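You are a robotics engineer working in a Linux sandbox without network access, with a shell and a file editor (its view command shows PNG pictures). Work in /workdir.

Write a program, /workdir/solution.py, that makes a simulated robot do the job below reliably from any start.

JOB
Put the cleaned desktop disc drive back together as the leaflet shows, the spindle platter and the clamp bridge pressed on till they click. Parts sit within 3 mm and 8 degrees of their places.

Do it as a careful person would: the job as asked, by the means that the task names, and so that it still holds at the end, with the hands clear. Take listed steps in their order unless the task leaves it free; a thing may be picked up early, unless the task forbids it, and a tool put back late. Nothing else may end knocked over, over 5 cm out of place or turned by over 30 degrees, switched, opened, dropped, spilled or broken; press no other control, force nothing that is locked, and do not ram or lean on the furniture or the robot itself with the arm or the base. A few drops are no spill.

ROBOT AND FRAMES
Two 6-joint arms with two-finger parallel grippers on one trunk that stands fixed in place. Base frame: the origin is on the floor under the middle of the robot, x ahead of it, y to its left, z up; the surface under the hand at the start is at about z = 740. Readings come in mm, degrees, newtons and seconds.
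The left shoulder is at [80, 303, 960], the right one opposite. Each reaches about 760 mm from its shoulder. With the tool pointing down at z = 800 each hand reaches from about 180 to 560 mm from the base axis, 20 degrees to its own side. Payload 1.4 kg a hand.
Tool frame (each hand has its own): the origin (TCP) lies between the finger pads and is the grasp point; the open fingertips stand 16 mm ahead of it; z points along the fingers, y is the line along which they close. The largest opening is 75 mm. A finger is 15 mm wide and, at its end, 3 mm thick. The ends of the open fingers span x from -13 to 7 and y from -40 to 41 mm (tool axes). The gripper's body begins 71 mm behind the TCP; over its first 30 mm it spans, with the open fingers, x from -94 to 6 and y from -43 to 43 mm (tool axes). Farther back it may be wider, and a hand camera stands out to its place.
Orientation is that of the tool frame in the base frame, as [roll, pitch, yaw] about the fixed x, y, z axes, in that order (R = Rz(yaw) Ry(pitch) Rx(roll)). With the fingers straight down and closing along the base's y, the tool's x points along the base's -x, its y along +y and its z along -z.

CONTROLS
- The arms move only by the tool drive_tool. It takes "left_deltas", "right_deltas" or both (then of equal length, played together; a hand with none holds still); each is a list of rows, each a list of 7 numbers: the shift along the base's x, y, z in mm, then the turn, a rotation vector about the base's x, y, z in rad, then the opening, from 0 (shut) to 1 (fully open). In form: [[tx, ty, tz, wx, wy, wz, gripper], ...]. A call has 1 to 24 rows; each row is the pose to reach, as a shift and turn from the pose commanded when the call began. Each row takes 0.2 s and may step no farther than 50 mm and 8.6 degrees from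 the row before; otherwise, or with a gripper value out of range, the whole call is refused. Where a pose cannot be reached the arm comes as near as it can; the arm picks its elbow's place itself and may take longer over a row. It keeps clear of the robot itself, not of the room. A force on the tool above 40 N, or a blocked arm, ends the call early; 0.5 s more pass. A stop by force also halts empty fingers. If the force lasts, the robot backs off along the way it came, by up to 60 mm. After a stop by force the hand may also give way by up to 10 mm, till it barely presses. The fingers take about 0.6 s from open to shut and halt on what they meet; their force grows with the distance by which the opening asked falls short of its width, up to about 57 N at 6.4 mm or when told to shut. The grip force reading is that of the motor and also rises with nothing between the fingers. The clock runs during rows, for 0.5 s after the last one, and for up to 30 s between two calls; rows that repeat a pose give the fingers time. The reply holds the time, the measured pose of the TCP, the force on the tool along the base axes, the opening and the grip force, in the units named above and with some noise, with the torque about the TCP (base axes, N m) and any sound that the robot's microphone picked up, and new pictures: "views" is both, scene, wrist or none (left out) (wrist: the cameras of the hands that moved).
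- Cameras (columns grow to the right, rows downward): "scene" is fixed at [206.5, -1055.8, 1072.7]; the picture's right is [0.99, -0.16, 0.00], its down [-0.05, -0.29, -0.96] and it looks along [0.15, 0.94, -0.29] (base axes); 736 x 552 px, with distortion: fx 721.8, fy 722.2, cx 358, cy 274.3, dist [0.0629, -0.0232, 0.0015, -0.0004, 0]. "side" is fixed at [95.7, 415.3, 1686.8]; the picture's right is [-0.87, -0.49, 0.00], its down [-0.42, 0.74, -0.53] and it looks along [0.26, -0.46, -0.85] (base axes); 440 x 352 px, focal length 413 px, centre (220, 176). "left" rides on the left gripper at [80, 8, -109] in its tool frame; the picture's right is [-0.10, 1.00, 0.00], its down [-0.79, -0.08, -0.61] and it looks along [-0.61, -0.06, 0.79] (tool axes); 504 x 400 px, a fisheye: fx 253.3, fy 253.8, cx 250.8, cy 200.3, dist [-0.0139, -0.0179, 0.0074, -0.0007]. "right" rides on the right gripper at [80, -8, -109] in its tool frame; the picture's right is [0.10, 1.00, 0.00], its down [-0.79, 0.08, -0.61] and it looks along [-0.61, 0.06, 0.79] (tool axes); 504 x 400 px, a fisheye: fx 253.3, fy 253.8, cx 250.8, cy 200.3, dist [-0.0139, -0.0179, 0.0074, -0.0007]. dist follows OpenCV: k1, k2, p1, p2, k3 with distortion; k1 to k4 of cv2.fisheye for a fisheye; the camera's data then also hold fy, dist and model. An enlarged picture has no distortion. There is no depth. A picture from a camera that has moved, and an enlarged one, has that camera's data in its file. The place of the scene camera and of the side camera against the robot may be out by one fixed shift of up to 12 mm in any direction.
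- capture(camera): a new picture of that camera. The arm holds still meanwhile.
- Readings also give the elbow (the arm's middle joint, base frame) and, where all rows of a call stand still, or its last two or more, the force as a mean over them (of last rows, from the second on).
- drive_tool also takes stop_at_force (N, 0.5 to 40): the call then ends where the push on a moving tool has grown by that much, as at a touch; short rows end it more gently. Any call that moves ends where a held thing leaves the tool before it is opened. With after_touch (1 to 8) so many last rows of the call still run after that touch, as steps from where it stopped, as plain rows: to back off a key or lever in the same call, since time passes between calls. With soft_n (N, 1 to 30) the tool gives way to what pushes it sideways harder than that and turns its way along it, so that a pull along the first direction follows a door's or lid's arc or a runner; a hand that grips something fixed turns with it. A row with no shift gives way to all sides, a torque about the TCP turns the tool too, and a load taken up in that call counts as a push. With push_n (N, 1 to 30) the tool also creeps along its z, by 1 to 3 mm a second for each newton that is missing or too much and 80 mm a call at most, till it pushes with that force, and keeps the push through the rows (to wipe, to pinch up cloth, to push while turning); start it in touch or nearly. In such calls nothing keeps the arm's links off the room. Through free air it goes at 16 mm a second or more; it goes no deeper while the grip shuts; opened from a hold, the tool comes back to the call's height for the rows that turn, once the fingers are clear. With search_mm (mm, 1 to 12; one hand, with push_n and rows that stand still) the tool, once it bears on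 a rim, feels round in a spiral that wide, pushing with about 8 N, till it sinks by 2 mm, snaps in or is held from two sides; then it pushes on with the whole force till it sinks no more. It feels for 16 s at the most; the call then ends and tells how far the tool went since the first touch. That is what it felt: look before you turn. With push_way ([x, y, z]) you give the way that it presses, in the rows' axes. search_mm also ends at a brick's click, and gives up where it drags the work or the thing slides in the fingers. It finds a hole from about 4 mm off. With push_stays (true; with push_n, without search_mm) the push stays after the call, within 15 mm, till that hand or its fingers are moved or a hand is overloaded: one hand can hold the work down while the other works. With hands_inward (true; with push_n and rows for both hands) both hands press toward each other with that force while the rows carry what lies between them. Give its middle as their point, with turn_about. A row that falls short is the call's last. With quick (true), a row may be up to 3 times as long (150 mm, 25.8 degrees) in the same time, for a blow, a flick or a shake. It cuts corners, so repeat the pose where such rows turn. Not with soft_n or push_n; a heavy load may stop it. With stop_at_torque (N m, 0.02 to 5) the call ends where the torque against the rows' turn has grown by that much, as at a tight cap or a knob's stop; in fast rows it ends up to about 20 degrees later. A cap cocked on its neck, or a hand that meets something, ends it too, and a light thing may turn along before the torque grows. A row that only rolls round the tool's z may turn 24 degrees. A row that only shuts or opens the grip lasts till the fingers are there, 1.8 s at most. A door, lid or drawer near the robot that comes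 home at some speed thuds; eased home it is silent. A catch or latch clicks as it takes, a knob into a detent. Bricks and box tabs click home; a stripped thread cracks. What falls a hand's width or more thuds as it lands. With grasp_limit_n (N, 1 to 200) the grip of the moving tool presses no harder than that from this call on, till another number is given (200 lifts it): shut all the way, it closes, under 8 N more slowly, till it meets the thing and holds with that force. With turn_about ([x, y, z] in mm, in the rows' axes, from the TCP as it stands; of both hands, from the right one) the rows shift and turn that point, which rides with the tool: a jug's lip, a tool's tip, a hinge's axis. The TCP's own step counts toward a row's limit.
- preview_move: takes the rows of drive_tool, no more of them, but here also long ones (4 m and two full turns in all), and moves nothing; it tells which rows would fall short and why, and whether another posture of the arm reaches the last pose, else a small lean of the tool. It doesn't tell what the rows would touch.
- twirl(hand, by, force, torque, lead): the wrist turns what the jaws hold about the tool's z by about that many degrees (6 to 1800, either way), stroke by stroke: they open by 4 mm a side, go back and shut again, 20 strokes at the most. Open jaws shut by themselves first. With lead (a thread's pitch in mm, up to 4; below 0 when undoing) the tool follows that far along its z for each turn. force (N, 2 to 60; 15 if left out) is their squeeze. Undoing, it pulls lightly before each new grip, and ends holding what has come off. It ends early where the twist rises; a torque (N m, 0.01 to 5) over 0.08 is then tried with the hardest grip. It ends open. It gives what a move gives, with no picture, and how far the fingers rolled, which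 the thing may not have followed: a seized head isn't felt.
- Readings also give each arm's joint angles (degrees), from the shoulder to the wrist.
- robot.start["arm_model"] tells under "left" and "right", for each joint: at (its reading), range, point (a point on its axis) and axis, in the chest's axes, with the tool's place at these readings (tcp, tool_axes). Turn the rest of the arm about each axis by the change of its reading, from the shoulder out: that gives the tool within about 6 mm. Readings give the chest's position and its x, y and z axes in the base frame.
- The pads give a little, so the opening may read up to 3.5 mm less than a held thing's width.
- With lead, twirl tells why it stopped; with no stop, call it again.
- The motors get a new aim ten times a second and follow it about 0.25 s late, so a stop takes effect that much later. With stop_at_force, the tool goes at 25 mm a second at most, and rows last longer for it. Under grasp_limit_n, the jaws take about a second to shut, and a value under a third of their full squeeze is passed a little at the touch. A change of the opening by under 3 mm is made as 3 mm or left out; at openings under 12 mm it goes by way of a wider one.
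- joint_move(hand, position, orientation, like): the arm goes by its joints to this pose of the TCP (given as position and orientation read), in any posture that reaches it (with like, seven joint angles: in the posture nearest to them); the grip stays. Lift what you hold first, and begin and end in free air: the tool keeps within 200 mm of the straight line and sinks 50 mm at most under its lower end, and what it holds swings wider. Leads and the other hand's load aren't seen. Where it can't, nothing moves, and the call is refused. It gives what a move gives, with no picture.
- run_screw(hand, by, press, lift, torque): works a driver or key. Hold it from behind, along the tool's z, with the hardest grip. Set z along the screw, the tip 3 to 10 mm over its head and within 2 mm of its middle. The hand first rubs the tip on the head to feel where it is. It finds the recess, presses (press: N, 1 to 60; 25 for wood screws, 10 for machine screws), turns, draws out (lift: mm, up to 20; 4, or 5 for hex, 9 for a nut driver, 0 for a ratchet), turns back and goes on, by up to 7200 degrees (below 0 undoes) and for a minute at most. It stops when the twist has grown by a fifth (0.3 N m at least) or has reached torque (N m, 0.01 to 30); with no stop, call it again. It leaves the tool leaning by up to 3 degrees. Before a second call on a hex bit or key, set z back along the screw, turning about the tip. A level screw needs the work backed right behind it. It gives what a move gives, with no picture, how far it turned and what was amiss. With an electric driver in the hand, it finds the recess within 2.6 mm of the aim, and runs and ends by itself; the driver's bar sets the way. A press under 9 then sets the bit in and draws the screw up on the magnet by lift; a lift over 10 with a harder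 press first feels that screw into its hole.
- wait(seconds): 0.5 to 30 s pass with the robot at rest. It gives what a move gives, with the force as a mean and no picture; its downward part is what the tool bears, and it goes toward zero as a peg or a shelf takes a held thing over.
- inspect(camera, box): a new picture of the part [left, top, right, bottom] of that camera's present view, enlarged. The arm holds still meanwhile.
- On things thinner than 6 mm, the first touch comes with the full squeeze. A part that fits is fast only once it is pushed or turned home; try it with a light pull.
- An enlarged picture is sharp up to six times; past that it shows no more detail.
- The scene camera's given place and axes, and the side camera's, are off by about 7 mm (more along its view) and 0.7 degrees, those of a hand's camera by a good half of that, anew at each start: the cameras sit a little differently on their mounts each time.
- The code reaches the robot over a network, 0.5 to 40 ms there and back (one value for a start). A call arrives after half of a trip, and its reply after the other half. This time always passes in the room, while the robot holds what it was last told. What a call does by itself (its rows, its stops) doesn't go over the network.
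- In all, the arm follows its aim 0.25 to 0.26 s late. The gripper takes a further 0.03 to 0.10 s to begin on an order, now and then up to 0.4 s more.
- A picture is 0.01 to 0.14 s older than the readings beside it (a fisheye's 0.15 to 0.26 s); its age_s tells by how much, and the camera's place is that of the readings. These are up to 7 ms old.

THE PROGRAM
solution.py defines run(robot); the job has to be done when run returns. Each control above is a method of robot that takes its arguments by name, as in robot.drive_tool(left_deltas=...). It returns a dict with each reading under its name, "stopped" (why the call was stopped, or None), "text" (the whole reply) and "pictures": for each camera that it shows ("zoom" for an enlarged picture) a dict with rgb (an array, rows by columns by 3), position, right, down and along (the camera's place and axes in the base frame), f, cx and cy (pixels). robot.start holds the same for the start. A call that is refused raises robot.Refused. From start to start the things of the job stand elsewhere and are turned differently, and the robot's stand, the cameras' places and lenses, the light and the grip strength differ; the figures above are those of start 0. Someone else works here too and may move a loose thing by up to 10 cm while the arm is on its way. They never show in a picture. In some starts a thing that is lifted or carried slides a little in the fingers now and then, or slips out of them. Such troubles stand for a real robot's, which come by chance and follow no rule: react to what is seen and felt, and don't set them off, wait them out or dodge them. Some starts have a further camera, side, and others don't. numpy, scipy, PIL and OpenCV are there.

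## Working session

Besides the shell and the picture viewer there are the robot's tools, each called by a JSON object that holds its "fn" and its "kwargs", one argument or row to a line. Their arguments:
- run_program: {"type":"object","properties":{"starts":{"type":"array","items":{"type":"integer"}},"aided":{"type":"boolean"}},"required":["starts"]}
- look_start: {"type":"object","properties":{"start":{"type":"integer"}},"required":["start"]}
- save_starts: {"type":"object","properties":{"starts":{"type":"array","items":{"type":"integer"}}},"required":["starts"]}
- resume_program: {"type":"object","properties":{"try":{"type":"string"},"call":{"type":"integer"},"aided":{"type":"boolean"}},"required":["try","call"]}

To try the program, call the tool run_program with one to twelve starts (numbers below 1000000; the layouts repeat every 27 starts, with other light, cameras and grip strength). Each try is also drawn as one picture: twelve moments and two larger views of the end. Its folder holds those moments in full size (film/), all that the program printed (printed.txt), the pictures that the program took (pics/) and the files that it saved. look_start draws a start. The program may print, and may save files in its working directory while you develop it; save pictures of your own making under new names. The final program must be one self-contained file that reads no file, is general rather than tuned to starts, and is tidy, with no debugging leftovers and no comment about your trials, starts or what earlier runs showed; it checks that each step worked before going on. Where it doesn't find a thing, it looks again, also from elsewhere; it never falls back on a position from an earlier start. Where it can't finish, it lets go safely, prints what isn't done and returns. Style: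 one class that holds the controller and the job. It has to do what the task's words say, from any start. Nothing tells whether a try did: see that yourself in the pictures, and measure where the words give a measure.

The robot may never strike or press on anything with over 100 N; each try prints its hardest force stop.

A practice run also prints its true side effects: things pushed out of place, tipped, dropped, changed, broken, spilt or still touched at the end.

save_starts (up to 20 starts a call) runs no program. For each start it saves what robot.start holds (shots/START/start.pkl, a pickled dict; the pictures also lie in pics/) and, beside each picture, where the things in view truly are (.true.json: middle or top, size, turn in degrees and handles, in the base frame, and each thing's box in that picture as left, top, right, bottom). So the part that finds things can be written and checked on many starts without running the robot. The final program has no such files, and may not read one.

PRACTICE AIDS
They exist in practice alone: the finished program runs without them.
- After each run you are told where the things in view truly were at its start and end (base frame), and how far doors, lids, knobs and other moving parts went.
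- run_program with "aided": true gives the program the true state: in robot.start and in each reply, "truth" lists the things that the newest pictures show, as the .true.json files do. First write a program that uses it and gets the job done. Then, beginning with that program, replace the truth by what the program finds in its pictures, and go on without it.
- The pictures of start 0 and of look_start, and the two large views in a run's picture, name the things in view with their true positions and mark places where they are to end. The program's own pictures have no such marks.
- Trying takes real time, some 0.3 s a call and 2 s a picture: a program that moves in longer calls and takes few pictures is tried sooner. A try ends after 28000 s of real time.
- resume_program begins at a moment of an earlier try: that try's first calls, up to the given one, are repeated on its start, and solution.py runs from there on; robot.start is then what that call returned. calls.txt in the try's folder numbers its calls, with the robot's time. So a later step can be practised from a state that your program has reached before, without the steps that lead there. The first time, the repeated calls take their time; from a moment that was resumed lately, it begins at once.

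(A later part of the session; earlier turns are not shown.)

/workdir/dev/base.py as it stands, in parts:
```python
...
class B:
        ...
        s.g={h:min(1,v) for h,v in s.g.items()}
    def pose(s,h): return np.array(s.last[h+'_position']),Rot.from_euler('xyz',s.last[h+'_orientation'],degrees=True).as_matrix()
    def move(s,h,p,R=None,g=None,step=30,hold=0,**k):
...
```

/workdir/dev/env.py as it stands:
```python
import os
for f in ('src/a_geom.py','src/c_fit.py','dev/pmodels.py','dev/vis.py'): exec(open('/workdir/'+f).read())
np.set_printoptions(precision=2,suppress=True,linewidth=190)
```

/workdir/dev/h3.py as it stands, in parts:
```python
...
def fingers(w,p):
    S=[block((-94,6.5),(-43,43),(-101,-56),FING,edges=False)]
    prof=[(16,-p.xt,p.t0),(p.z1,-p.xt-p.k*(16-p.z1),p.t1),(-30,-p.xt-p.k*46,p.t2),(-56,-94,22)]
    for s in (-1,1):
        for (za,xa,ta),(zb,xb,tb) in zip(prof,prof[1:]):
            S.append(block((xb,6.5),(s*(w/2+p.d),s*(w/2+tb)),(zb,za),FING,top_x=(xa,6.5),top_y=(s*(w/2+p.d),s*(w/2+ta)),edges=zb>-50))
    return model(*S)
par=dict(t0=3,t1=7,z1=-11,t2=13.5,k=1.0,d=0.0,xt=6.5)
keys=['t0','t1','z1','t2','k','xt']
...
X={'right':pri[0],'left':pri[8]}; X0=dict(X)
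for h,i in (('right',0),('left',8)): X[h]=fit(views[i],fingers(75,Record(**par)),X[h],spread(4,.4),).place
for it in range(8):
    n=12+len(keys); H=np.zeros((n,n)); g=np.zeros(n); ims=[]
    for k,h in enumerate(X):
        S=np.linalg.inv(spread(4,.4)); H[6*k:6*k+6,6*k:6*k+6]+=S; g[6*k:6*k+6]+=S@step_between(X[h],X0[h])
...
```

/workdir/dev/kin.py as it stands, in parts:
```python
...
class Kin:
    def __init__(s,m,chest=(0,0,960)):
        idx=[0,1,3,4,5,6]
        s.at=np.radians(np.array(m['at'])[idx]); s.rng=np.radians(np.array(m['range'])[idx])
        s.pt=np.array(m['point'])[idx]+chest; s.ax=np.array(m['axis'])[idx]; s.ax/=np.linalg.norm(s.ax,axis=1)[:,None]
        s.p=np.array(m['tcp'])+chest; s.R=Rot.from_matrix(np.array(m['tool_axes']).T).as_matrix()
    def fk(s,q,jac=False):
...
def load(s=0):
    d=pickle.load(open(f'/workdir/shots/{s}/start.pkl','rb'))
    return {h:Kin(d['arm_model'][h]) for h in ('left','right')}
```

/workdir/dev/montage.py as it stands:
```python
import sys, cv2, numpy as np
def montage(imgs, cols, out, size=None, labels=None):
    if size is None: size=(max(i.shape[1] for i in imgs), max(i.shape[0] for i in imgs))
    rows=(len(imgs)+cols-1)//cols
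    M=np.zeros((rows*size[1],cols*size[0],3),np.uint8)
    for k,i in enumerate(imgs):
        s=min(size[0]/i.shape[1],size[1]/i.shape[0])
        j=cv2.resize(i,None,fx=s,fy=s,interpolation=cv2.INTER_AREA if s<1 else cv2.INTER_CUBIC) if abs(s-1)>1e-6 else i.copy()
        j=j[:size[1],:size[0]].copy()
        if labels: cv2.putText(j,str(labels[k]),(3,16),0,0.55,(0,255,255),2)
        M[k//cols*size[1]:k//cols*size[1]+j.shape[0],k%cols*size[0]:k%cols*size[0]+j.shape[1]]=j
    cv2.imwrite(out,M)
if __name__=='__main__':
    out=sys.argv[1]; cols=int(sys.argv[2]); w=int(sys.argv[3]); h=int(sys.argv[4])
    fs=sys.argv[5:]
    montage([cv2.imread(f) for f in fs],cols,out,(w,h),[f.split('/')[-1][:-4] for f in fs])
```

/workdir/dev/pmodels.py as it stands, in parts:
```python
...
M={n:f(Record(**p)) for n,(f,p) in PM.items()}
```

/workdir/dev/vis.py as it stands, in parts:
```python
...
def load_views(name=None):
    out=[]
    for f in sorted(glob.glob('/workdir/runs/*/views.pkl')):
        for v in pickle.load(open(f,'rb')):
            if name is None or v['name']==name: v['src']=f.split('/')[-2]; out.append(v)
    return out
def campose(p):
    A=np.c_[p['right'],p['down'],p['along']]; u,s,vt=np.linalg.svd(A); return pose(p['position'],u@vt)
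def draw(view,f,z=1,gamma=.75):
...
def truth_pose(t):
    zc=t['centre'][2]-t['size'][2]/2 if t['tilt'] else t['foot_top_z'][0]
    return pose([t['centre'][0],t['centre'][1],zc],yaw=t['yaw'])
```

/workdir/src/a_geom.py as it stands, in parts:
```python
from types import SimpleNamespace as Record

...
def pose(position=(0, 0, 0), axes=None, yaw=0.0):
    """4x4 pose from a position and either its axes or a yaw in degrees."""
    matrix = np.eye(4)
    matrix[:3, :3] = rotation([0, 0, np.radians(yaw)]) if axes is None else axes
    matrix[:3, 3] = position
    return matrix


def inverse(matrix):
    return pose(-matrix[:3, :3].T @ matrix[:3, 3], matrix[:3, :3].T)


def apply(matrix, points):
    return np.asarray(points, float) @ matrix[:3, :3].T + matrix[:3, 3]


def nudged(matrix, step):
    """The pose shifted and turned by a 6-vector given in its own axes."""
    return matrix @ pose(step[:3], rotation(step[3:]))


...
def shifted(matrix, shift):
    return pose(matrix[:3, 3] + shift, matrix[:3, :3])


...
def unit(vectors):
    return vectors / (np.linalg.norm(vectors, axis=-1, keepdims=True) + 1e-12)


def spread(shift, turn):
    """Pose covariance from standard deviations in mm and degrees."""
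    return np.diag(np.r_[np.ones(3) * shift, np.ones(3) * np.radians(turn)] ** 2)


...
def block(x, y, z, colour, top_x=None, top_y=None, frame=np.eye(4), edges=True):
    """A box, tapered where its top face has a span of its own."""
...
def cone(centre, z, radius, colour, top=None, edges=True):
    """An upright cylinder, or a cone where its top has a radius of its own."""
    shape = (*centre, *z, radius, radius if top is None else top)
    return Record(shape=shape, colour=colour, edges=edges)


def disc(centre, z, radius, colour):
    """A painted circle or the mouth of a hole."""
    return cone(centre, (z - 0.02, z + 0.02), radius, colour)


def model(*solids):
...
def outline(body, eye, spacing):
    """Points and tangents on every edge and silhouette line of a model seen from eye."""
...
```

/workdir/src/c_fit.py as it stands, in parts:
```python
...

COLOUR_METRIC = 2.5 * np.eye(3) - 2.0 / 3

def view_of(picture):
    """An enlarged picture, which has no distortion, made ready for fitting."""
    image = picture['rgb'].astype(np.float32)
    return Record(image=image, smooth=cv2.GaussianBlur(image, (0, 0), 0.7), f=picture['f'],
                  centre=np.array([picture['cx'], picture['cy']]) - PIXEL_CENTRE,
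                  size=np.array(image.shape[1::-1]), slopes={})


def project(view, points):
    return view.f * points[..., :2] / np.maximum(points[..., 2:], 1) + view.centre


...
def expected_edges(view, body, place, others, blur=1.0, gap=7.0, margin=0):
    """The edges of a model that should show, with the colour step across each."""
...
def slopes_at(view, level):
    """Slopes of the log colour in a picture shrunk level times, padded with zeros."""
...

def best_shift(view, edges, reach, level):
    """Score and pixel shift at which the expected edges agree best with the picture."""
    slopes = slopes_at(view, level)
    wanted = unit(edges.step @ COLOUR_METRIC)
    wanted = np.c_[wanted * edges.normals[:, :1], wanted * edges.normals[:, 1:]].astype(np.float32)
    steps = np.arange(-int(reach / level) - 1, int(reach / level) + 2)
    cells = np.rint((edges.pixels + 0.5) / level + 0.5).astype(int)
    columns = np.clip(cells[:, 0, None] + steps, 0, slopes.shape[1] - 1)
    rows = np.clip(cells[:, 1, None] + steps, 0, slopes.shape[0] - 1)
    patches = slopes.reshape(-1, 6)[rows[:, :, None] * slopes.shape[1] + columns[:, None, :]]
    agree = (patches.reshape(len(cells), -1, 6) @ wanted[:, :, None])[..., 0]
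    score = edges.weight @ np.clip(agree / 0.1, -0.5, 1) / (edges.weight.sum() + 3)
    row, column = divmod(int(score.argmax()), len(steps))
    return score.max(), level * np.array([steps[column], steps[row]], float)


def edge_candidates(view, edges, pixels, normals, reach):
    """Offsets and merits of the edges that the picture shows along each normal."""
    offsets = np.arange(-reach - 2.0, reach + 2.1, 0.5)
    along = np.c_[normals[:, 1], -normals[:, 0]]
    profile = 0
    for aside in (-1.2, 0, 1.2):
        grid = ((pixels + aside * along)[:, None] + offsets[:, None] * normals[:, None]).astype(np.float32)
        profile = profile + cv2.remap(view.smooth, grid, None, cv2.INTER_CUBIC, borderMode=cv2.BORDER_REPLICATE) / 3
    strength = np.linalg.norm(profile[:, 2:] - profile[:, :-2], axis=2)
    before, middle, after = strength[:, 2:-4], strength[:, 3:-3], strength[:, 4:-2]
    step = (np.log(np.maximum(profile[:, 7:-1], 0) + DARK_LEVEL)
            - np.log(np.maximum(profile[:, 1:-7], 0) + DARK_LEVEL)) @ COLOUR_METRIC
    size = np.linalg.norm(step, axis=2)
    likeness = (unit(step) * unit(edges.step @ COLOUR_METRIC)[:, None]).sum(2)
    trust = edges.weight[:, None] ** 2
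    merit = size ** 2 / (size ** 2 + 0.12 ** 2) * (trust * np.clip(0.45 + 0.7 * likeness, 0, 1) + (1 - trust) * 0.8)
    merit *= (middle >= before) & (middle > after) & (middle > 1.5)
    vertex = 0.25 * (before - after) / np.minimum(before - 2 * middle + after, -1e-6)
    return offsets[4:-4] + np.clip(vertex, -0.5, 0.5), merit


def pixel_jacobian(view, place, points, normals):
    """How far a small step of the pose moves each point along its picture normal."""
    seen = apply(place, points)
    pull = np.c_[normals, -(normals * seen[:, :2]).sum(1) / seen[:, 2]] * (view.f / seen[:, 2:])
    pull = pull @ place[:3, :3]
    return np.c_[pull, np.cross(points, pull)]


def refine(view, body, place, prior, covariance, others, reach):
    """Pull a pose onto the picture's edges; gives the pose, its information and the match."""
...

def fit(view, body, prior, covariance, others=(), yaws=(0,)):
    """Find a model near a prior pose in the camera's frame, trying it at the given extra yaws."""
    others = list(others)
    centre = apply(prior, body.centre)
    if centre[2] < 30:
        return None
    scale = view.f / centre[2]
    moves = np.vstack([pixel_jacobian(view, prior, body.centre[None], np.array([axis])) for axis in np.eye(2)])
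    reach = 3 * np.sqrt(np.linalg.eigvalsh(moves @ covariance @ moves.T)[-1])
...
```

View /workdir/view/a.png

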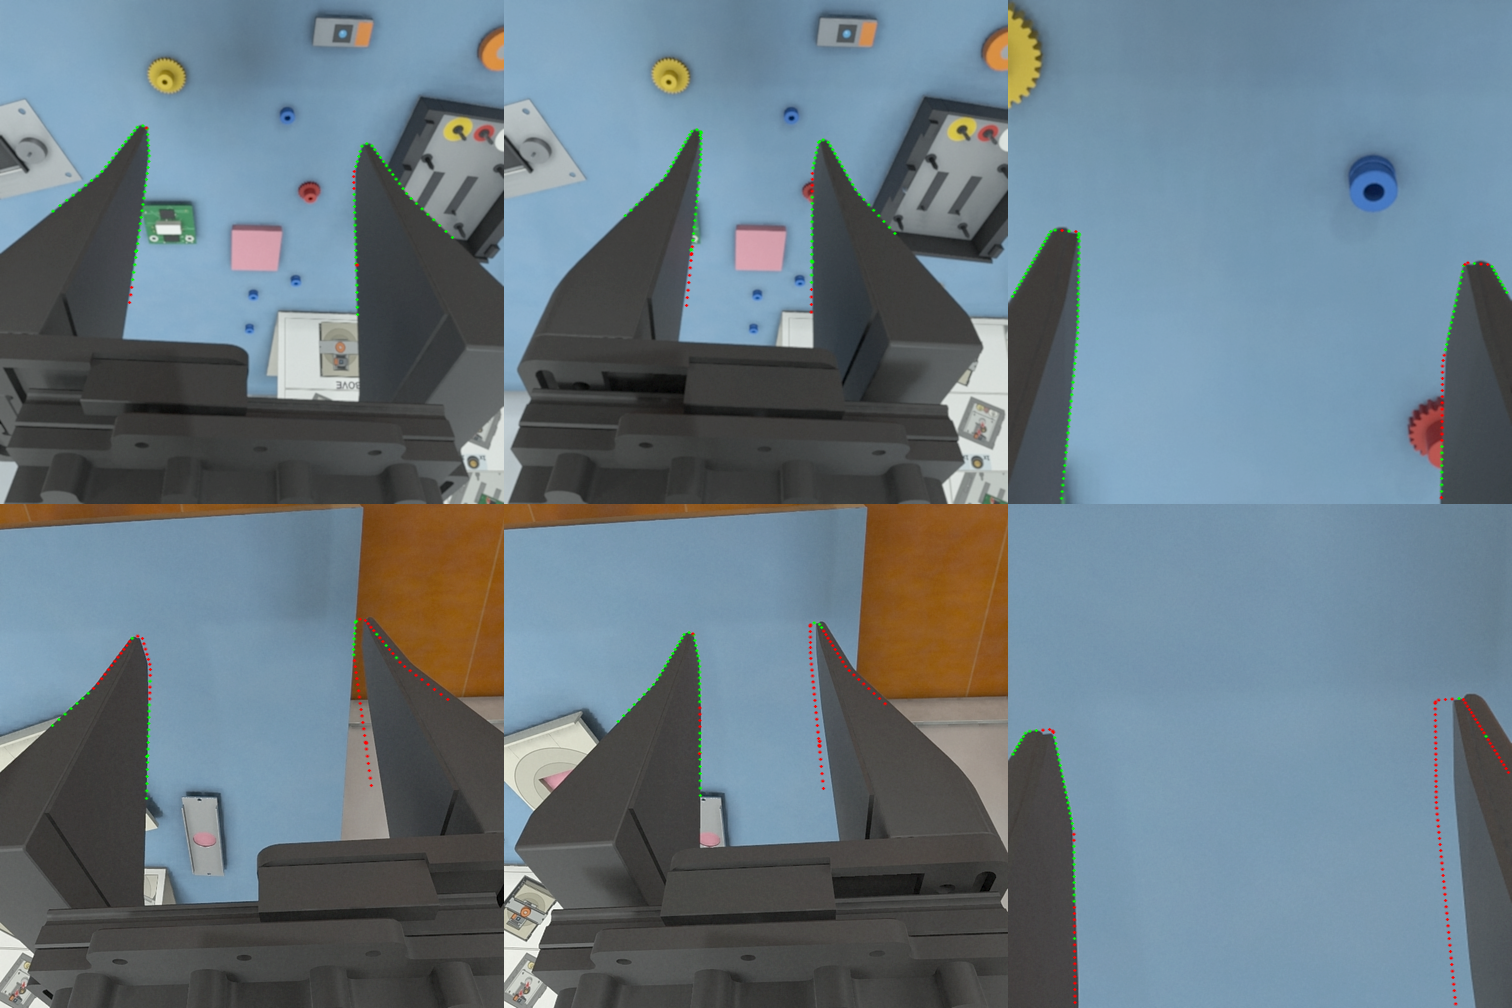

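```bash
cd /workdir; python3 - <<'E'
s=open('src/c_fit.py').read()
a=s.index("def best_shift"); b=s.index("def edge_candidates")
s=s[:a]+'''def best_shift(view, edges, pixels, reach, level):
    """Score and shift at which edges expected at these pixels agree best with the picture."""
    slopes = slopes_at(view, level)
    wanted = unit(edges.step @ COLOUR_METRIC)
    wanted = np.c_[wanted * edges.normals[:, :1], wanted * edges.normals[:, 1:]].astype(np.float32)
    steps = np.arange(-int(reach / level) - 1, int(reach / level) + 2)
    cells = np.rint((pixels + 0.5) / level + 0.5).astype(int)
    columns = np.clip(cells[:, 0, None] + steps, 0, slopes.shape[1] - 1)
    rows = np.clip(cells[:, 1, None] + steps, 0, slopes.shape[0] - 1)
    patches = slopes.reshape(-1, 6).take(rows[:, :, None] * slopes.shape[1] + columns[:, None, :], axis=0)
    agree = (patches.reshape(len(cells), -1, 6) @ wanted[:, :, None])[..., 0]
    score = edges.weight @ np.clip(agree / 0.1, -0.5, 1) / (edges.weight.sum() + 3)
    row, column = divmod(int(score.argmax()), len(steps))
    return score.max(), level * np.array([steps[column], steps[row]], float)


'''+s[b:]
a=s.index("def fit(")
s=s[:a]+'''def rough_fits(view, body, prior, covariance, others):
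    """Scored poses from a coarse search over the ways in which the prior may be wrong."""
    points = outline(body, inverse(prior)[:3, 3], body.radius / 10)[0]
    seen = apply(prior, points)
    points = points[(np.abs(project(view, seen) / view.size - 0.5) < 0.6).all(1) & (seen[:, 2] > 30)]
    if len(points) < 4:
        return []
    values, vectors = np.linalg.eigh(covariance)
    root = vectors * np.sqrt(np.maximum(values, 0))
    motion = np.stack([pixel_jacobian(view, prior, points, np.tile(axis, (len(points), 1))) @ root
                       for axis in np.eye(2)], 1)
    slide = motion.mean(0)
    _, warps, ways = np.linalg.svd((motion - slide).reshape(-1, 6) / np.sqrt(len(points)), full_matrices=False)
    reach = 3 * np.linalg.norm(slide, 2)
    size = np.linalg.norm(project(view, apply(prior, points)).std(0))
    if reach < 4 and warps[0] < 1.5:
        return [Record(score=0, start=prior, reach=4)]
    for level in range(1, 9):
        counts = np.minimum(np.rint(0.8 * warps[:3] / level), 3).astype(int)
        if (reach < 13 * level and np.prod(2 * counts + 1) <= 9) or size < 9 * (level + 1):
            break
    reach = min(reach, 24 * level)
    edges = expected_edges(view, body, prior, others, 1.2 * level, max(5.0, size / 6), reach / 2)
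    if len(edges.points) < 8:
        return []
    starts = []
    for guess in itertools.product(*(range(-n, n + 1) for n in counts)):
        guess = np.array(guess) * 2.5 * level / warps[:3]
        if guess @ guess < 9:
            place = nudged(prior, root @ (guess @ ways[:3]))
            pixels = project(view, apply(place, edges.points))
            middle = (pixels - edges.pixels).mean(0)
            score, shift = best_shift(view, edges, pixels - middle, reach, level)
            across = np.linalg.lstsq(np.c_[slide[0], slide[1], 3 * (ways.T * warps)].T,
                                     np.r_[shift - middle, np.zeros(6)], rcond=None)[0]
            start = nudged(place, root @ across)
            start = shifted(start, np.r_[(pixels - middle + shift - project(view, apply(start, edges.points))).mean(0), 0]
                            * apply(start, edges.points)[:, 2].mean() / view.f)
            starts.append(Record(score=score - 0.004 * guess @ guess, start=start,
                                 reach=np.clip(2.5 * level + 1, 4, 14)))
    return sorted(starts, key=lambda start: -start.score)[:2]


def fit(view, body, prior, covariance, others=(), yaws=(0,)):
    """Find a model near a prior pose in the camera's frame, trying it at the given extra yaws."""
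    others, starts = list(others), []
    for yaw in yaws:
        turn = np.kron(np.eye(2), pose(yaw=yaw)[:3, :3])
        guess = prior @ pose(yaw=yaw), turn.T @ covariance @ turn
        starts += [(start, guess) for start in rough_fits(view, body, *guess, others)]
    starts.sort(key=lambda entry: -entry[0].score)
    fits = [refine(view, body, start.start, *guess, others, start.reach)
            for start, guess in starts[:4] if start.score >= starts[0][0].score - 0.07]
    return max((f for f in fits if f), key=lambda f: f.match, default=None)
'''
open('src/c_fit.py','w').write(s)
s=open('src/a_geom.py').read().replace("from types import","import itertools\nfrom types import");open('src/a_geom.py','w').write(s)
E
export OMP_NUM_THREADS=1 OPENBLAS_NUM_THREADS=1; timeout 100 python3 dev/h3.py; cat > dev/t3.py <<'E'
exec(open('/workdir/dev/env.py').read())
import collections
R=collections.defaultdict(list)
for v in load_views():
    view=view_of(v['pic']); pr=inverse(campose(v['pic']))@truth_pose(v['truth']); t=time.time()
    sc=v['hand']=='scene'
    f=fit(view,M[v['name']],pr,spread(9,(1.5 if sc else 3) if not v['truth']['tilt'] else 6))
    R[v['name']].append((f.match if f else 0,time.time()-t))
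for k,x in R.items(): x=np.array(x); print(k,np.sort(x[:,0])[:8],'med %.2f'%np.median(x[:,0]),'t %.2f'%x[:,1].mean())
E
timeout 300 python3 dev/t3.py
```

```text
{'t0': 2.89, 't1': 7.82, 'z1': -12.06, 't2': 15.29, 'k': 0.68, 'd': 0.0, 'xt': 7.0} [0.5  0.61 0.76 1.   0.54 0.91] [74.9, 41.0, 41.0, 74.9, 41.0, 41.0]
right [-1.98 -1.64 -0.17] [0.45 0.35 0.24]
left [ 1.47  1.88 -1.68] [ 0.52  0.72 -0.48]
controller board [0.9  0.92 0.93 0.93 0.97 0.97 0.98 0.99] med 0.97 t 0.03
rubber damper [0.39 0.9  0.91 0.91 0.92 0.93 0.94 0.96] med 0.96 t 0.02
motor deck [0.87 0.87 0.88 0.88 0.9  0.9  0.9  0.91] med 0.90 t 0.06
large gear [0.69 0.69 0.7  0.71 0.71 0.72 0.75 0.75] med 0.72 t 0.02
small gear [0.52 0.53 0.54 0.55 0.59 0.6  0.6  0.62] med 0.60 t 0.02
medium gear [0.59 0.61 0.61 0.63 0.66 0.67 0.7  0.71] med 0.65 t 0.02
spindle platter [0.89 0.92 0.92 0.93 0.94 0.95 0.96 0.96] med 0.95 t 0.03
drive chassis [0.83 0.85 0.88 0.89 0.89 0.9  0.91 0.91] med 0.92 t 0.22
laser pickup [0.82 0.83 0.88 0.91 0.91 0.91 0.92 0.93] med 0.91 t 0.02
disc loader [0.67 0.69 0.78 0.78 0.8  0.8  0.8  0.81] med 0.81 t 0.03
clamp disc [0.64 0.75 0.78 0.97 0.97 0.97 0.98 0.98] med 0.97 t 0.02
clamp bridge [0.37 0.41 0.68 0.68 0.8  0.82 0.83 0.85] med 0.82 t 0.04
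```

```bash
cd /workdir; python3 - <<'E'
s=open('src/c_fit.py').read()
a=s.index("            across = np.linalg.lstsq"); b=s.index("            starts.append(Record(score=score - 0.004")
s=s[:a]+'''            start = shifted(place, np.r_[shift - middle, 0] * apply(place, edges.points)[:, 2].mean() / view.f)
'''+s[b:]
open('src/c_fit.py','w').write(s)
s=open('dev/h3.py').read()
s=s.replace("for h,i in (('right',0),('left',8)): X[h]=fit(views[i],fingers(75,Record(**par)),X[h],spread(4,.4),).place","""for h,i in (('right',0),('left',8)):
    m=fingers(75,Record(**par))
    for st in rough_fits(views[i],m,X[h],spread(5,.5),[]): print(h,st.score,st.reach,(inverse(st.start)-inverse(X[h]))[:3,3])
    f=fit(views[i],m,X[h],spread(5,.5)); X[h]=f.place; print(f.match)""").replace("par=dict(t0=3,t1=7,z1=-11,t2=13.5,k=1.0,d=0.0,xt=6.5)","par=dict(t0=2.9,t1=7.8,z1=-12,t2=15.3,k=.7,d=0.0,xt=7)")
open('dev/h3.py','w').write(s)
E
export OMP_NUM_THREADS=1 OPENBLAS_NUM_THREADS=1; timeout 100 python3 dev/h3.py
```

```text
right 0.9230769230769231 11.0 [ 1.93 -1.5   1.6 ]
right 0.8317096517976841 11.0 [ 0.18 -0.2  11.22]
0.9897231530149043
left 0.6003112258246053 11.0 [ 5.95  7.35 -5.85]
left 0.54557326875436 11.0 [1.67 4.1  1.6 ]
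0.646917415558417
{'t0': 2.89, 't1': 7.38, 'z1': -10.07, 't2': 15.38, 'k': 0.72, 'd': 0.0, 'xt': 5.7} [0.48 0.59 0.58 0.52 0.56 0.64] [74.9, 41.0, 41.0, 74.9, 41.0, 41.0]
right [-1.57 -2.39 -0.45] [0.11 0.19 0.29]
left [ 2.54 -0.15  4.68] [ 0.03 -0.11 -0.11]
```

```bash
cd /workdir
cat > src/b_parts.py <<'E'


# ---------------------------------------------------------------- the drive's parts
# Lengths are in mm. Each model stands on its origin; the chassis has its gears towards -y.

TABLE_Z = 740.0
TABLE_BLUE, PINK = (85, 120, 150), (165, 100, 112)
BLACK, DARK, HOLE = (42, 42, 43), (56, 56, 57), (40, 52, 64)
GREY, STEEL, WHITE, BEIGE = (105, 110, 114), (150, 153, 156), (200, 204, 195), (172, 172, 152)
RED, ORANGE, YELLOW, GOLD = (175, 50, 48), (195, 105, 35), (195, 165, 40), (175, 140, 60)
GREEN, BLUE = (45, 105, 62), (35, 75, 150)

POSTS = [(x, y) for y in (62, -22) for x in (-38, 38)]
GEARS = {'yellow gear': (24, 14, YELLOW), 'red gear': (-2, 10, RED), 'white gear': (-32, 18, WHITE)}
GEAR_ROW, SPINDLE_ROW = -58.1, -8


def dim(colour, share):
    return tuple(share * np.array(colour))


def pin(centre, foot, shoulder, tip, radius, colour):
    return [cone(centre, (foot, shoulder), radius, colour),
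            cone(centre, (shoulder, tip), radius, colour, top=0.6)]


def chassis_model():
    solids = [block((-73, 73), (-85, 85), (0, 1.9), STEEL),
              block((-58.2, 58.2), (-85, -82.2), (1.9, 24.5), BLACK),
              block((-73, 73), (82, 85), (1.9, 29.6), BLACK),
              block((-73, 73), (82, 85), (29.6, 32.5), BLACK, top_y=(84.8, 85))]
    for side in (-1, 1):
        solids.append(block((side * 58.2, side * 73), (-85, 82), (1.9, 25.3), BLACK))
        for span, top in (((-76.1, -62.1), 32.6), ((-28.1, 12), 35.5), ((60, 76), 32.6)):
            solids += [block((side * 65.1, side * 73), span, (25.3, top - 3.5), BLACK),
                       block((side * 65.1, side * 73), span, (top - 3.5, top), BLACK,
                             top_x=(side * 66.8, side * 73))]
        solids += pin((side * 69.5, SPINDLE_ROW - 0.1), 35.5, 39.5, 42.7, 1.7, STEEL)
        solids.append(block((side * 12, side * 24), (-8, 46), (1.9, 2.2), DARK))
        solids += pin((side * 20, 40), 2.2, 6.5, 10.3, 1.7, BLACK)
    for post in POSTS:
        solids += [cone(post, (1.9, 2.5), 5.45, BLACK)] + pin(post, 2.5, 15.3, 20.2, 2.4, BLACK)
    for x, radius, colour in GEARS.values():
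        centre = (x, GEAR_ROW)
        solids += [disc(centre, 1.92, 0.91 * radius, colour), cone(centre, (1.9, 2.5), 4.9, BLACK)]
        solids += pin(centre, 2.5, 16.6, 20.7, 2.0, GREY)
    return model(*solids)


def board_model():
    solids = [block((-26.8, 26.8), (-29.8, 29.8), (0, 1.6), GREEN), block((-13, 13), (-8, 6), (1.6, 8), WHITE),
              block((-9, 9), (14.1, 24.9), (1.6, 3), BLACK), block((-8, 8), (-26, -12), (1.6, 3), BLACK)]
    for x in (-20, 20):
        solids += [disc((x, 20), 1.8, 4.5, WHITE), disc((x, 20), 1.83, 2.3, HOLE)]
    return model(*solids)


def damper_model():
    return model(cone((0, 0), (0, 2.8), 6.25, BLUE), cone((0, 0), (2.8, 5.5), 5.3, BLUE, edges=False),
                 cone((0, 0), (5.5, 8.5), 6.25, BLUE), disc((0, 0), 8.5, 2.8, dim(BLUE, 0.3)))


def gear_model(radius, colour):
    teeth = np.add(dim(colour, 0.5), dim(TABLE_BLUE, 0.35))
    return model(cone((0, 0), (0, 5), radius, teeth), disc((0, 0), 5, radius - 1.3, colour),
                 cone((0, 0), (5, 15), 6.05, colour), disc((0, 0), 15, 2.2, dim(colour, 0.25)))


def deck_model():
    solids = [block((-47.8, 47.8), (-50.8, 50.8), (0.6, 1.2), STEEL),
              cone((0, -27), (1.2, 9.05), 13, dim(STEEL, 0.75)), *pin((0, -27), 9.05, 14.3, 16, 1.45, STEEL),
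              block((-14, 14), (-4, 40), (1.2, 1.4), DARK),
              block((-22, 22), (-7.9, -5), (1.2, 6.55), BLACK), block((-22, 22), (41.1, 44), (1.2, 6.55), BLACK)]
    solids += [disc((x, y - 19), 1.2, 3.2, HOLE) for x, y in POSTS]
    solids += [block((x - 1.4, x + 1.4), (-5, 41.1), (3, 5.6), STEEL, edges=False) for x in (-17, 17)]
    return model(*solids)


def platter_model():
    return model(cone((0, 0), (0, 7.1), 13.9, dim(BLACK, 0.8)), disc((0, 0), 7.1, 13.4, dim(GREY, 0.8)),
                 disc((0, 0), 7.13, 10.5, BLACK), cone((0, 0), (7.3, 11), 7.5, GOLD, top=5))


def pickup_model():
    return model(block((-22, 22), (-11, 11), (3.5, 8.6), GREY),
                 block((-12, 12), (-10, 10), (0, 3.5), GREY, top_x=(-15, 15), edges=False),
                 block((-7.2, 7.2), (-7.2, 7.2), (8.6, 9.2), BLACK), disc((0, 0), 9.4, 2.9, (70, 150, 205)),
                 block((11.2, 22), (-9.3, 9.3), (8.6, 8.7), ORANGE))


def loader_model():
    plate = (7.4, 13)
    return model(block((-63.6, 63.6), (-84.1, -81.2), (0.8, 19), BEIGE),
                 block((-25.8, 25.8), (-81.2, -29.3), plate, BEIGE), block((-25.8, 25.8), (65.3, 85), plate, BEIGE),
                 block((-64, -25.8), (-81.2, 85), plate, BEIGE), block((25.8, 64), (-81.2, 85), plate, BEIGE))


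def bridge_model():
    solids = [block((-73, 73), (-20, 20), (0.7, 1.5), STEEL), disc((0, 0), 1.5, 14, dim(PINK, 0.8))]
    for side in (-1, 1):
        solids += [block((-62, 62), (side * 18.65, side * 20), (1.5, 7.6), STEEL),
                   disc((side * 69.5, 0), 1.5, 2.3, HOLE)]
    return model(*solids)


def clamp_model():
    return model(cone((0, 0), (0, 3.6), 11, GREY, top=13, edges=False), cone((0, 0), (3.6, 11.1), 16.5, ORANGE),
                 cone((0, 0), (11.1, 12.1), 16.5, ORANGE, top=15.7), disc((0, 0), 12.1, 6, dim(STEEL, 0.85)))


def gripper_model(opening):
    """The fingers and their carriage in the tool's frame."""
    solids = [block((-94, 6.5), (-43, 43), (-101, -56), DARK, edges=False)]
    sections = [(16, -5.7, 2.9), (-10, -24.4, 7.4), (-30, -38.8, 15.4), (-56, -94, 22)]
    for side, ((z1, x1, t1), (z0, x0, t0)) in itertools.product((-1, 1), zip(sections, sections[1:])):
        inner = side * opening / 2
        solids.append(block((x0, 6.5), (inner, inner + side * t0), (z0, z1), DARK,
                            top_x=(x1, 6.5), top_y=(inner, inner + side * t1), edges=z0 > -50))
    return model(*solids)


def grip(point, across, width, tilts=(-10, 50), cost=0.0):
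    """Where the fingertips reach down to, the yaw of their closing line and the width they meet."""
    return Record(point=np.array(point, float), across=across, width=width, tilts=tilts, cost=cost)


def kind(name, body, grips, seats, entry=0, turns=(0,), squeeze=30, rests=(0,), base='chassis', clicks=False):
    """A kind of part.

    seats: its places on the base part; entry: the height over a seat at which it is still free;
    turns: the yaws at which it looks the same, None if round; rests: heights of its usual supports.
    """
    return Record(name=name, body=body, grips=grips, seats=[pose(seat) for seat in seats], entry=entry,
                  turns=turns, squeeze=squeeze, rests=rests, base=base, clicks=clicks)


def drive_parts():
    """The chassis and then the kinds of part in the leaflet's order."""
    gears = [kind(name, gear_model(radius, colour), [grip((0, 0, 6.5), 0, 12)], [(x, GEAR_ROW, 2.5)],
                  entry=19, turns=None, squeeze=20) for name, (x, radius, colour) in GEARS.items()]
    return [
        kind('chassis', chassis_model(), [grip((x, 0, 10), 0, 14.8) for x in (-65.6, 65.6)], [], squeeze=200),
        kind('board', board_model(), [grip((0, -1, 2.8), 0, 26), grip((0, -1, 3.6), 90, 14, cost=0.3)],
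             [(0, 20, 2.2)], entry=9, rests=(9, 0)),
        kind('damper', damper_model(), [grip((0, 0, 1.2), 0, 12.5)], [(x, y, 2.5) for x, y in POSTS],
             entry=18.5, turns=None, squeeze=12),
        *gears,
        kind('deck', deck_model(), [grip((0, -27, 2.2), 0, 26), grip((0, -6.5, 2.2), 0, 44, cost=0.5),
                                    grip((0, 18, 2.2), 90, 52, cost=0.5)],
             [(0, 19, 11)], entry=10, squeeze=200, rests=(0, 10)),
        kind('platter', platter_model(), [grip((0, 0, 1.2), 0, 27.8)], [(0, -27, 9.5)],
             entry=7, turns=None, base='deck', clicks=True),
        kind('pickup', pickup_model(), [grip((0, 0, 2.5), 90, 22)], [(0, 18, 2.1)], entry=5, base='deck'),
        kind('loader', loader_model(), [grip((x, y, 8.2), 0, 38.2) for x in (-44.9, 44.9) for y in (25,)],
             [(0, -4, 17.9)], entry=15, squeeze=200, rests=(7, 0)),
        kind('bridge', bridge_model(), [grip((x, 0, 1), 90, 40, cost=abs(x) / 30) for x in (0,)],
             [(0, SPINDLE_ROW, 35.5)], entry=8, turns=(0, 180), squeeze=40, rests=(9, 0), clicks=True),
        kind('clamp', clamp_model(), [grip((0, 0, 4.8), 0, 33)], [(0, 0, -2.1)],
             entry=10, turns=None, base='bridge'),
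    ]
E
python3 - <<'E'
s=open('/workdir/src/c_fit.py').read()
if 'DARK_LEVEL =' not in s:
    s=s.replace("COLOUR_METRIC = 2.5","DARK_LEVEL = 12\nCOLOUR_METRIC = 2.5").replace(" - PIXEL_CENTRE"," - 0.5")
open('/workdir/src/c_fit.py','w').write(s)
E
cat > src/d_arm.py <<'E'


# ---------------------------------------------------------------- arms

JOINTS = [0, 1, 3, 4, 5, 6]
# An arm's unknown errors: joint zeros, joint gains, sag, its base, play at the tool, the camera's mount.
ZEROS, GAINS, SAG, BASE, PLAY, MOUNT = (slice(a, b) for a, b in zip((0, 6, 12, 15, 21, 27), (6, 12, 15, 21, 27, 33)))
ARM_DOUBTS = np.r_[np.radians([2, 2, 2, 4, 3, 3]), np.radians([1.0] * 6), np.radians([0.5] * 3),
                   [3, 3, 4], np.radians([0.2] * 3), [1.5] * 3, np.radians([0.35] * 3), [4.5] * 3, np.radians([0.5] * 3)]
MIDDLE_POSTURE = np.radians([0, 40, 75, 55, 90, 0])


def turns_about(axis, angles):
    """A stack of poses that turn about the x, y or z axis (0, 1, 2)."""
    poses = np.tile(np.eye(4), (*np.shape(angles), 1, 1))
    i, j = (axis + 1) % 3, (axis + 2) % 3
    poses[..., i, i] = poses[..., j, j] = np.cos(angles)
    poses[..., j, i], poses[..., i, j] = np.sin(angles), -np.sin(angles)
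    return poses


def links_of(description, chest):
    """Link lengths and joint limits from the robot's description of an arm."""
    base, shoulder, elbow, wrist, swing, roll = np.array(description['point'])[JOINTS] + chest
    at, axis = np.radians(description['at'])[JOINTS], np.array(description['axis'][5])
    centre = swing + axis * ((roll - swing) @ axis)
    forearm = wrist - elbow
    return Record(base=np.r_[base[:2], shoulder[2]], shoulder=np.linalg.norm((shoulder - base)[:2]),
                  upper=np.linalg.norm(elbow - shoulder), fore=np.linalg.norm(forearm),
                  bend=at[1] + at[2] - np.arccos(unit(forearm)[2]), wrist=np.linalg.norm(centre - wrist),
                  hand=np.array(description['tool_axes']) @ (description['tcp'] + chest - centre),
                  limits=np.radians(description['range'])[JOINTS])


def link_spans(links, joints):
    """The outward and upward spans of the upper arm, the forearm and the wrist."""
    slopes = np.cumsum(joints[..., 1:4], -1) - [0, links.bend, 0]
    lengths = [links.upper, links.fore, links.wrist]
    return np.sin(slopes) * lengths, np.cos(slopes) * lengths


def forward(links, joints):
    """Tool poses for joint angles, one or a stack of them."""
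    out, up = link_spans(links, joints)
    tool = (turns_about(1, joints[..., 1:4].sum(-1)) @ turns_about(0, np.pi / 2 - joints[..., 4])
            @ turns_about(2, -joints[..., 5]))
    tool[..., 0, 3], tool[..., 2, 3] = links.shoulder + out.sum(-1), up.sum(-1)
    return pose(links.base) @ turns_about(2, -joints[..., 0]) @ tool @ pose(links.hand)


def backward(links, tools):
    """Joint angles that come nearest to tool poses, and the reach in mm that is left over."""
    wrist = pose(-links.base) @ tools @ pose(-links.hand)
    swing = -np.arctan2(wrist[..., 1, 3], wrist[..., 0, 3])
    wrist = turns_about(2, swing) @ wrist
    pitch = np.arctan2(wrist[..., 0, 2], wrist[..., 2, 2]) % (2 * np.pi)
    out = wrist[..., 0, 3] - links.shoulder - links.wrist * np.sin(pitch)
    up = wrist[..., 2, 3] - links.wrist * np.cos(pitch)
    span = np.hypot(out, up)
    fold = np.arccos(np.clip((span ** 2 - links.upper ** 2 - links.fore ** 2) / (2 * links.upper * links.fore), -1, 1))
    lift = np.arctan2(out, up) - np.arctan2(links.fore * np.sin(fold), links.upper + links.fore * np.cos(fold))
    joints = np.stack([swing, lift, fold + links.bend, pitch - lift - fold - links.bend,
                       np.arccos(np.clip(-wrist[..., 1, 2], -1, 1)),
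                       -np.arctan2(wrist[..., 1, 0], wrist[..., 1, 1])], -1)
    return joints, links.upper + links.fore - span


def joint_errors(arm, joints, errors):
    levers = np.cumsum(link_spans(arm.links, joints)[0][..., ::-1], -1)[..., ::-1] / 400
    offsets = errors[ZEROS] + errors[GAINS] * (joints - MIDDLE_POSTURE)
    offsets[..., 1:4] += errors[SAG] * levers
    return offsets


def base_error(arm, errors):
    return nudged(pose(arm.links.base), errors[BASE]) @ pose(-arm.links.base)


def tool_at(arm, joints, errors=None):
    """Where the tool truly is at these joint readings."""
    errors = arm.errors if errors is None else errors
    tool = forward(arm.links, joints + joint_errors(arm, joints, errors))
    return nudged(base_error(arm, errors) @ tool, errors[PLAY])


def joints_for(arm, tools):
    """The joint readings at which the tool truly has these poses, and the reach left over."""
    true, spare = backward(arm.links, nudged(inverse(base_error(arm, arm.errors)) @ tools, -arm.errors[PLAY]))
    joints = true - joint_errors(arm, true, arm.errors)
    joints = true - joint_errors(arm, joints, arm.errors)
    return joints, np.minimum(spare, span_left(arm.links, joints))


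def span_left(links, joints):
    fold = np.maximum(joints[..., 2] - links.bend, 0)
    return links.upper + links.fore - np.hypot(links.upper + links.fore * np.cos(fold), links.fore * np.sin(fold))


def posture_cost(arm, tools):
    """How awkward these tool poses are for an arm; infinite where it cannot hold them."""
    joints, spare = joints_for(arm, tools)
    both = np.stack([joints, joints + joint_errors(arm, joints, arm.errors)])
    margin = np.degrees(np.minimum(both - arm.links.limits[:, 0], arm.links.limits[:, 1] - both)).min(0)
    margin[..., 2] = np.inf
    across = -arm.side * tools[..., 1, 3]
    cost = ((np.maximum(0, 1 - margin / 20) ** 2).sum(-1) * 2 + np.maximum(0, 1 - spare / 35) ** 2 * 2
            + 0.15 * joints[..., 5] ** 2 + 1.0 * (joints[..., 4] - np.pi / 2) ** 2
            + np.maximum(0, across / 100) ** 2 * 0.5)
    return np.where((margin.min(-1) > 4) & (spare > 3) & (across < 170), cost, np.inf)


def fisheye_pixels(lens, points):
    across = np.hypot(points[:, 0], points[:, 1]) + 1e-9
    angle = np.minimum(np.arctan2(across, points[:, 2]), 1.4)
    bent = angle * np.polyval([*lens['dist'][::-1], 1], angle ** 2)
    return points[:, :2] * (bent / across)[:, None] * [lens['f'], lens['fy']] + [lens['cx'], lens['cy']]


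def camera_place(picture):
    axes = np.c_[picture['right'], picture['down'], picture['along']]
    return pose(picture['position'], Rotation.from_matrix(axes).as_matrix())


def read_tool(reply, hand):
    axes = Rotation.from_euler('xyz', reply[hand + '_orientation'], degrees=True).as_matrix()
    return pose(reply[hand + '_position'], axes)


def adjoint(matrix):
    """Turns a small step given in a pose's own axes into the same step in the outer frame."""
    axes = matrix[:3, :3]
    return np.block([[axes, np.cross(matrix[:3, 3], axes.T).T], [np.zeros((3, 3)), axes]])
E
cat > dev/env.py <<'E'
import os,glob
for f in sorted(glob.glob('/workdir/src/[a-z]_*.py')): exec(compile(open(f).read(),f,'exec'))
exec(open('/workdir/dev/vis.py').read())
np.set_printoptions(precision=2,suppress=True,linewidth=190)
NAMES={'drive chassis':'chassis','controller board':'board','rubber damper':'damper','motor deck':'deck','laser pickup':'pickup','large gear':'white gear','small gear':'red gear','medium gear':'yellow gear','disc loader':'loader','clamp disc':'clamp','spindle platter':'platter','clamp bridge':'bridge'}
E
cat > dev/t4.py <<'E'
exec(open('/workdir/dev/env.py').read())
out,am=pickle.load(open('/workdir/runs/008_start6/arm.pkl','rb'))
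st=pickle.load(open('/workdir/shots/6/start.pkl','rb')); print([k for k in st]); print({k:v for k,v in st['pictures']['left'].items() if k!='rgb'})
for h in ('left','right'):
    L=links_of(am[h],np.array(st['chest position'])); print(L.base,L.shoulder,L.upper,L.fore,np.degrees(L.bend),L.wrist,L.hand)
    V=[v for v in out if v['hand']==h]; Q=np.radians([v['q'] for v in V])[:,JOINTS]; T=np.array([pose(*v['pose']) for v in V])
    F=forward(L,Q); print(np.abs(F-T)[:,:3,3].max(0),np.abs(F-T)[:,:3,:3].max())
    q,sp=backward(L,T); print(np.degrees(np.abs(q-Q).max(0)),np.abs(forward(L,q)-T).max())
    arm=Record(links=L,errors=ARM_DOUBTS*np.random.randn(33),side=1)
    j,sp=joints_for(arm,tool_at(arm,Q)); print(np.abs(j-Q).max())
E
export OMP_NUM_THREADS=1 OPENBLAS_NUM_THREADS=1; timeout 100 python3 dev/t4.py
```

```text
['stopped', 'text', 't', 'left_position', 'left_orientation', 'left_wrist_force', 'left_ft_torque', 'left_grip_width', 'left_grasp_force', 'left_joint angles', 'left_elbow', 'right_position', 'right_orientation', 'right_wrist_force', 'right_ft_torque', 'right_grip_width', 'right_grasp_force', 'right_joint angles', 'right_elbow', 'chest position', 'chest axes', 'pictures', 'arm_model']
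{'position': array([ 224.6,  394.1, 1070. ]), 'right': array([0.1 , 0.99, 0.01]), 'down': array([ 0.79, -0.09,  0.6 ]), 'along': array([ 0.6 , -0.05, -0.8 ]), 'f': 253.3, 'cx': 250.8, 'cy': 200.3, 'fy': 253.8, 'dist': array([-0.01, -0.02,  0.01, -0.  ]), 'model': 'fisheye', 'age_s': 0.169}
[ 60.1 300.  960.1] 20.056919005669837 264.00556812309856 252.23356239802825 13.749433199420174 73.95240049552703 [ 43.94  -0.01 166.29]
[0.64 0.62 0.66] 0.0026920096323121197
[0.09 0.16 0.28 0.2  0.07 0.11] 2.2737367544323206e-13
0.0002922114850187896
[  60.1 -300.   960.1] 19.974483722990186 264.03594452271074 252.2089808075835 13.763778232376579 74.0288960796765 [ 43.95   0.05 166.3 ]
[  0.5  738.27   0.56] 1.9999635834966147
[104.77   0.09   0.2    0.17  60.02 176.81] 2.2737367544323206e-13
0.00010708576310047846
```

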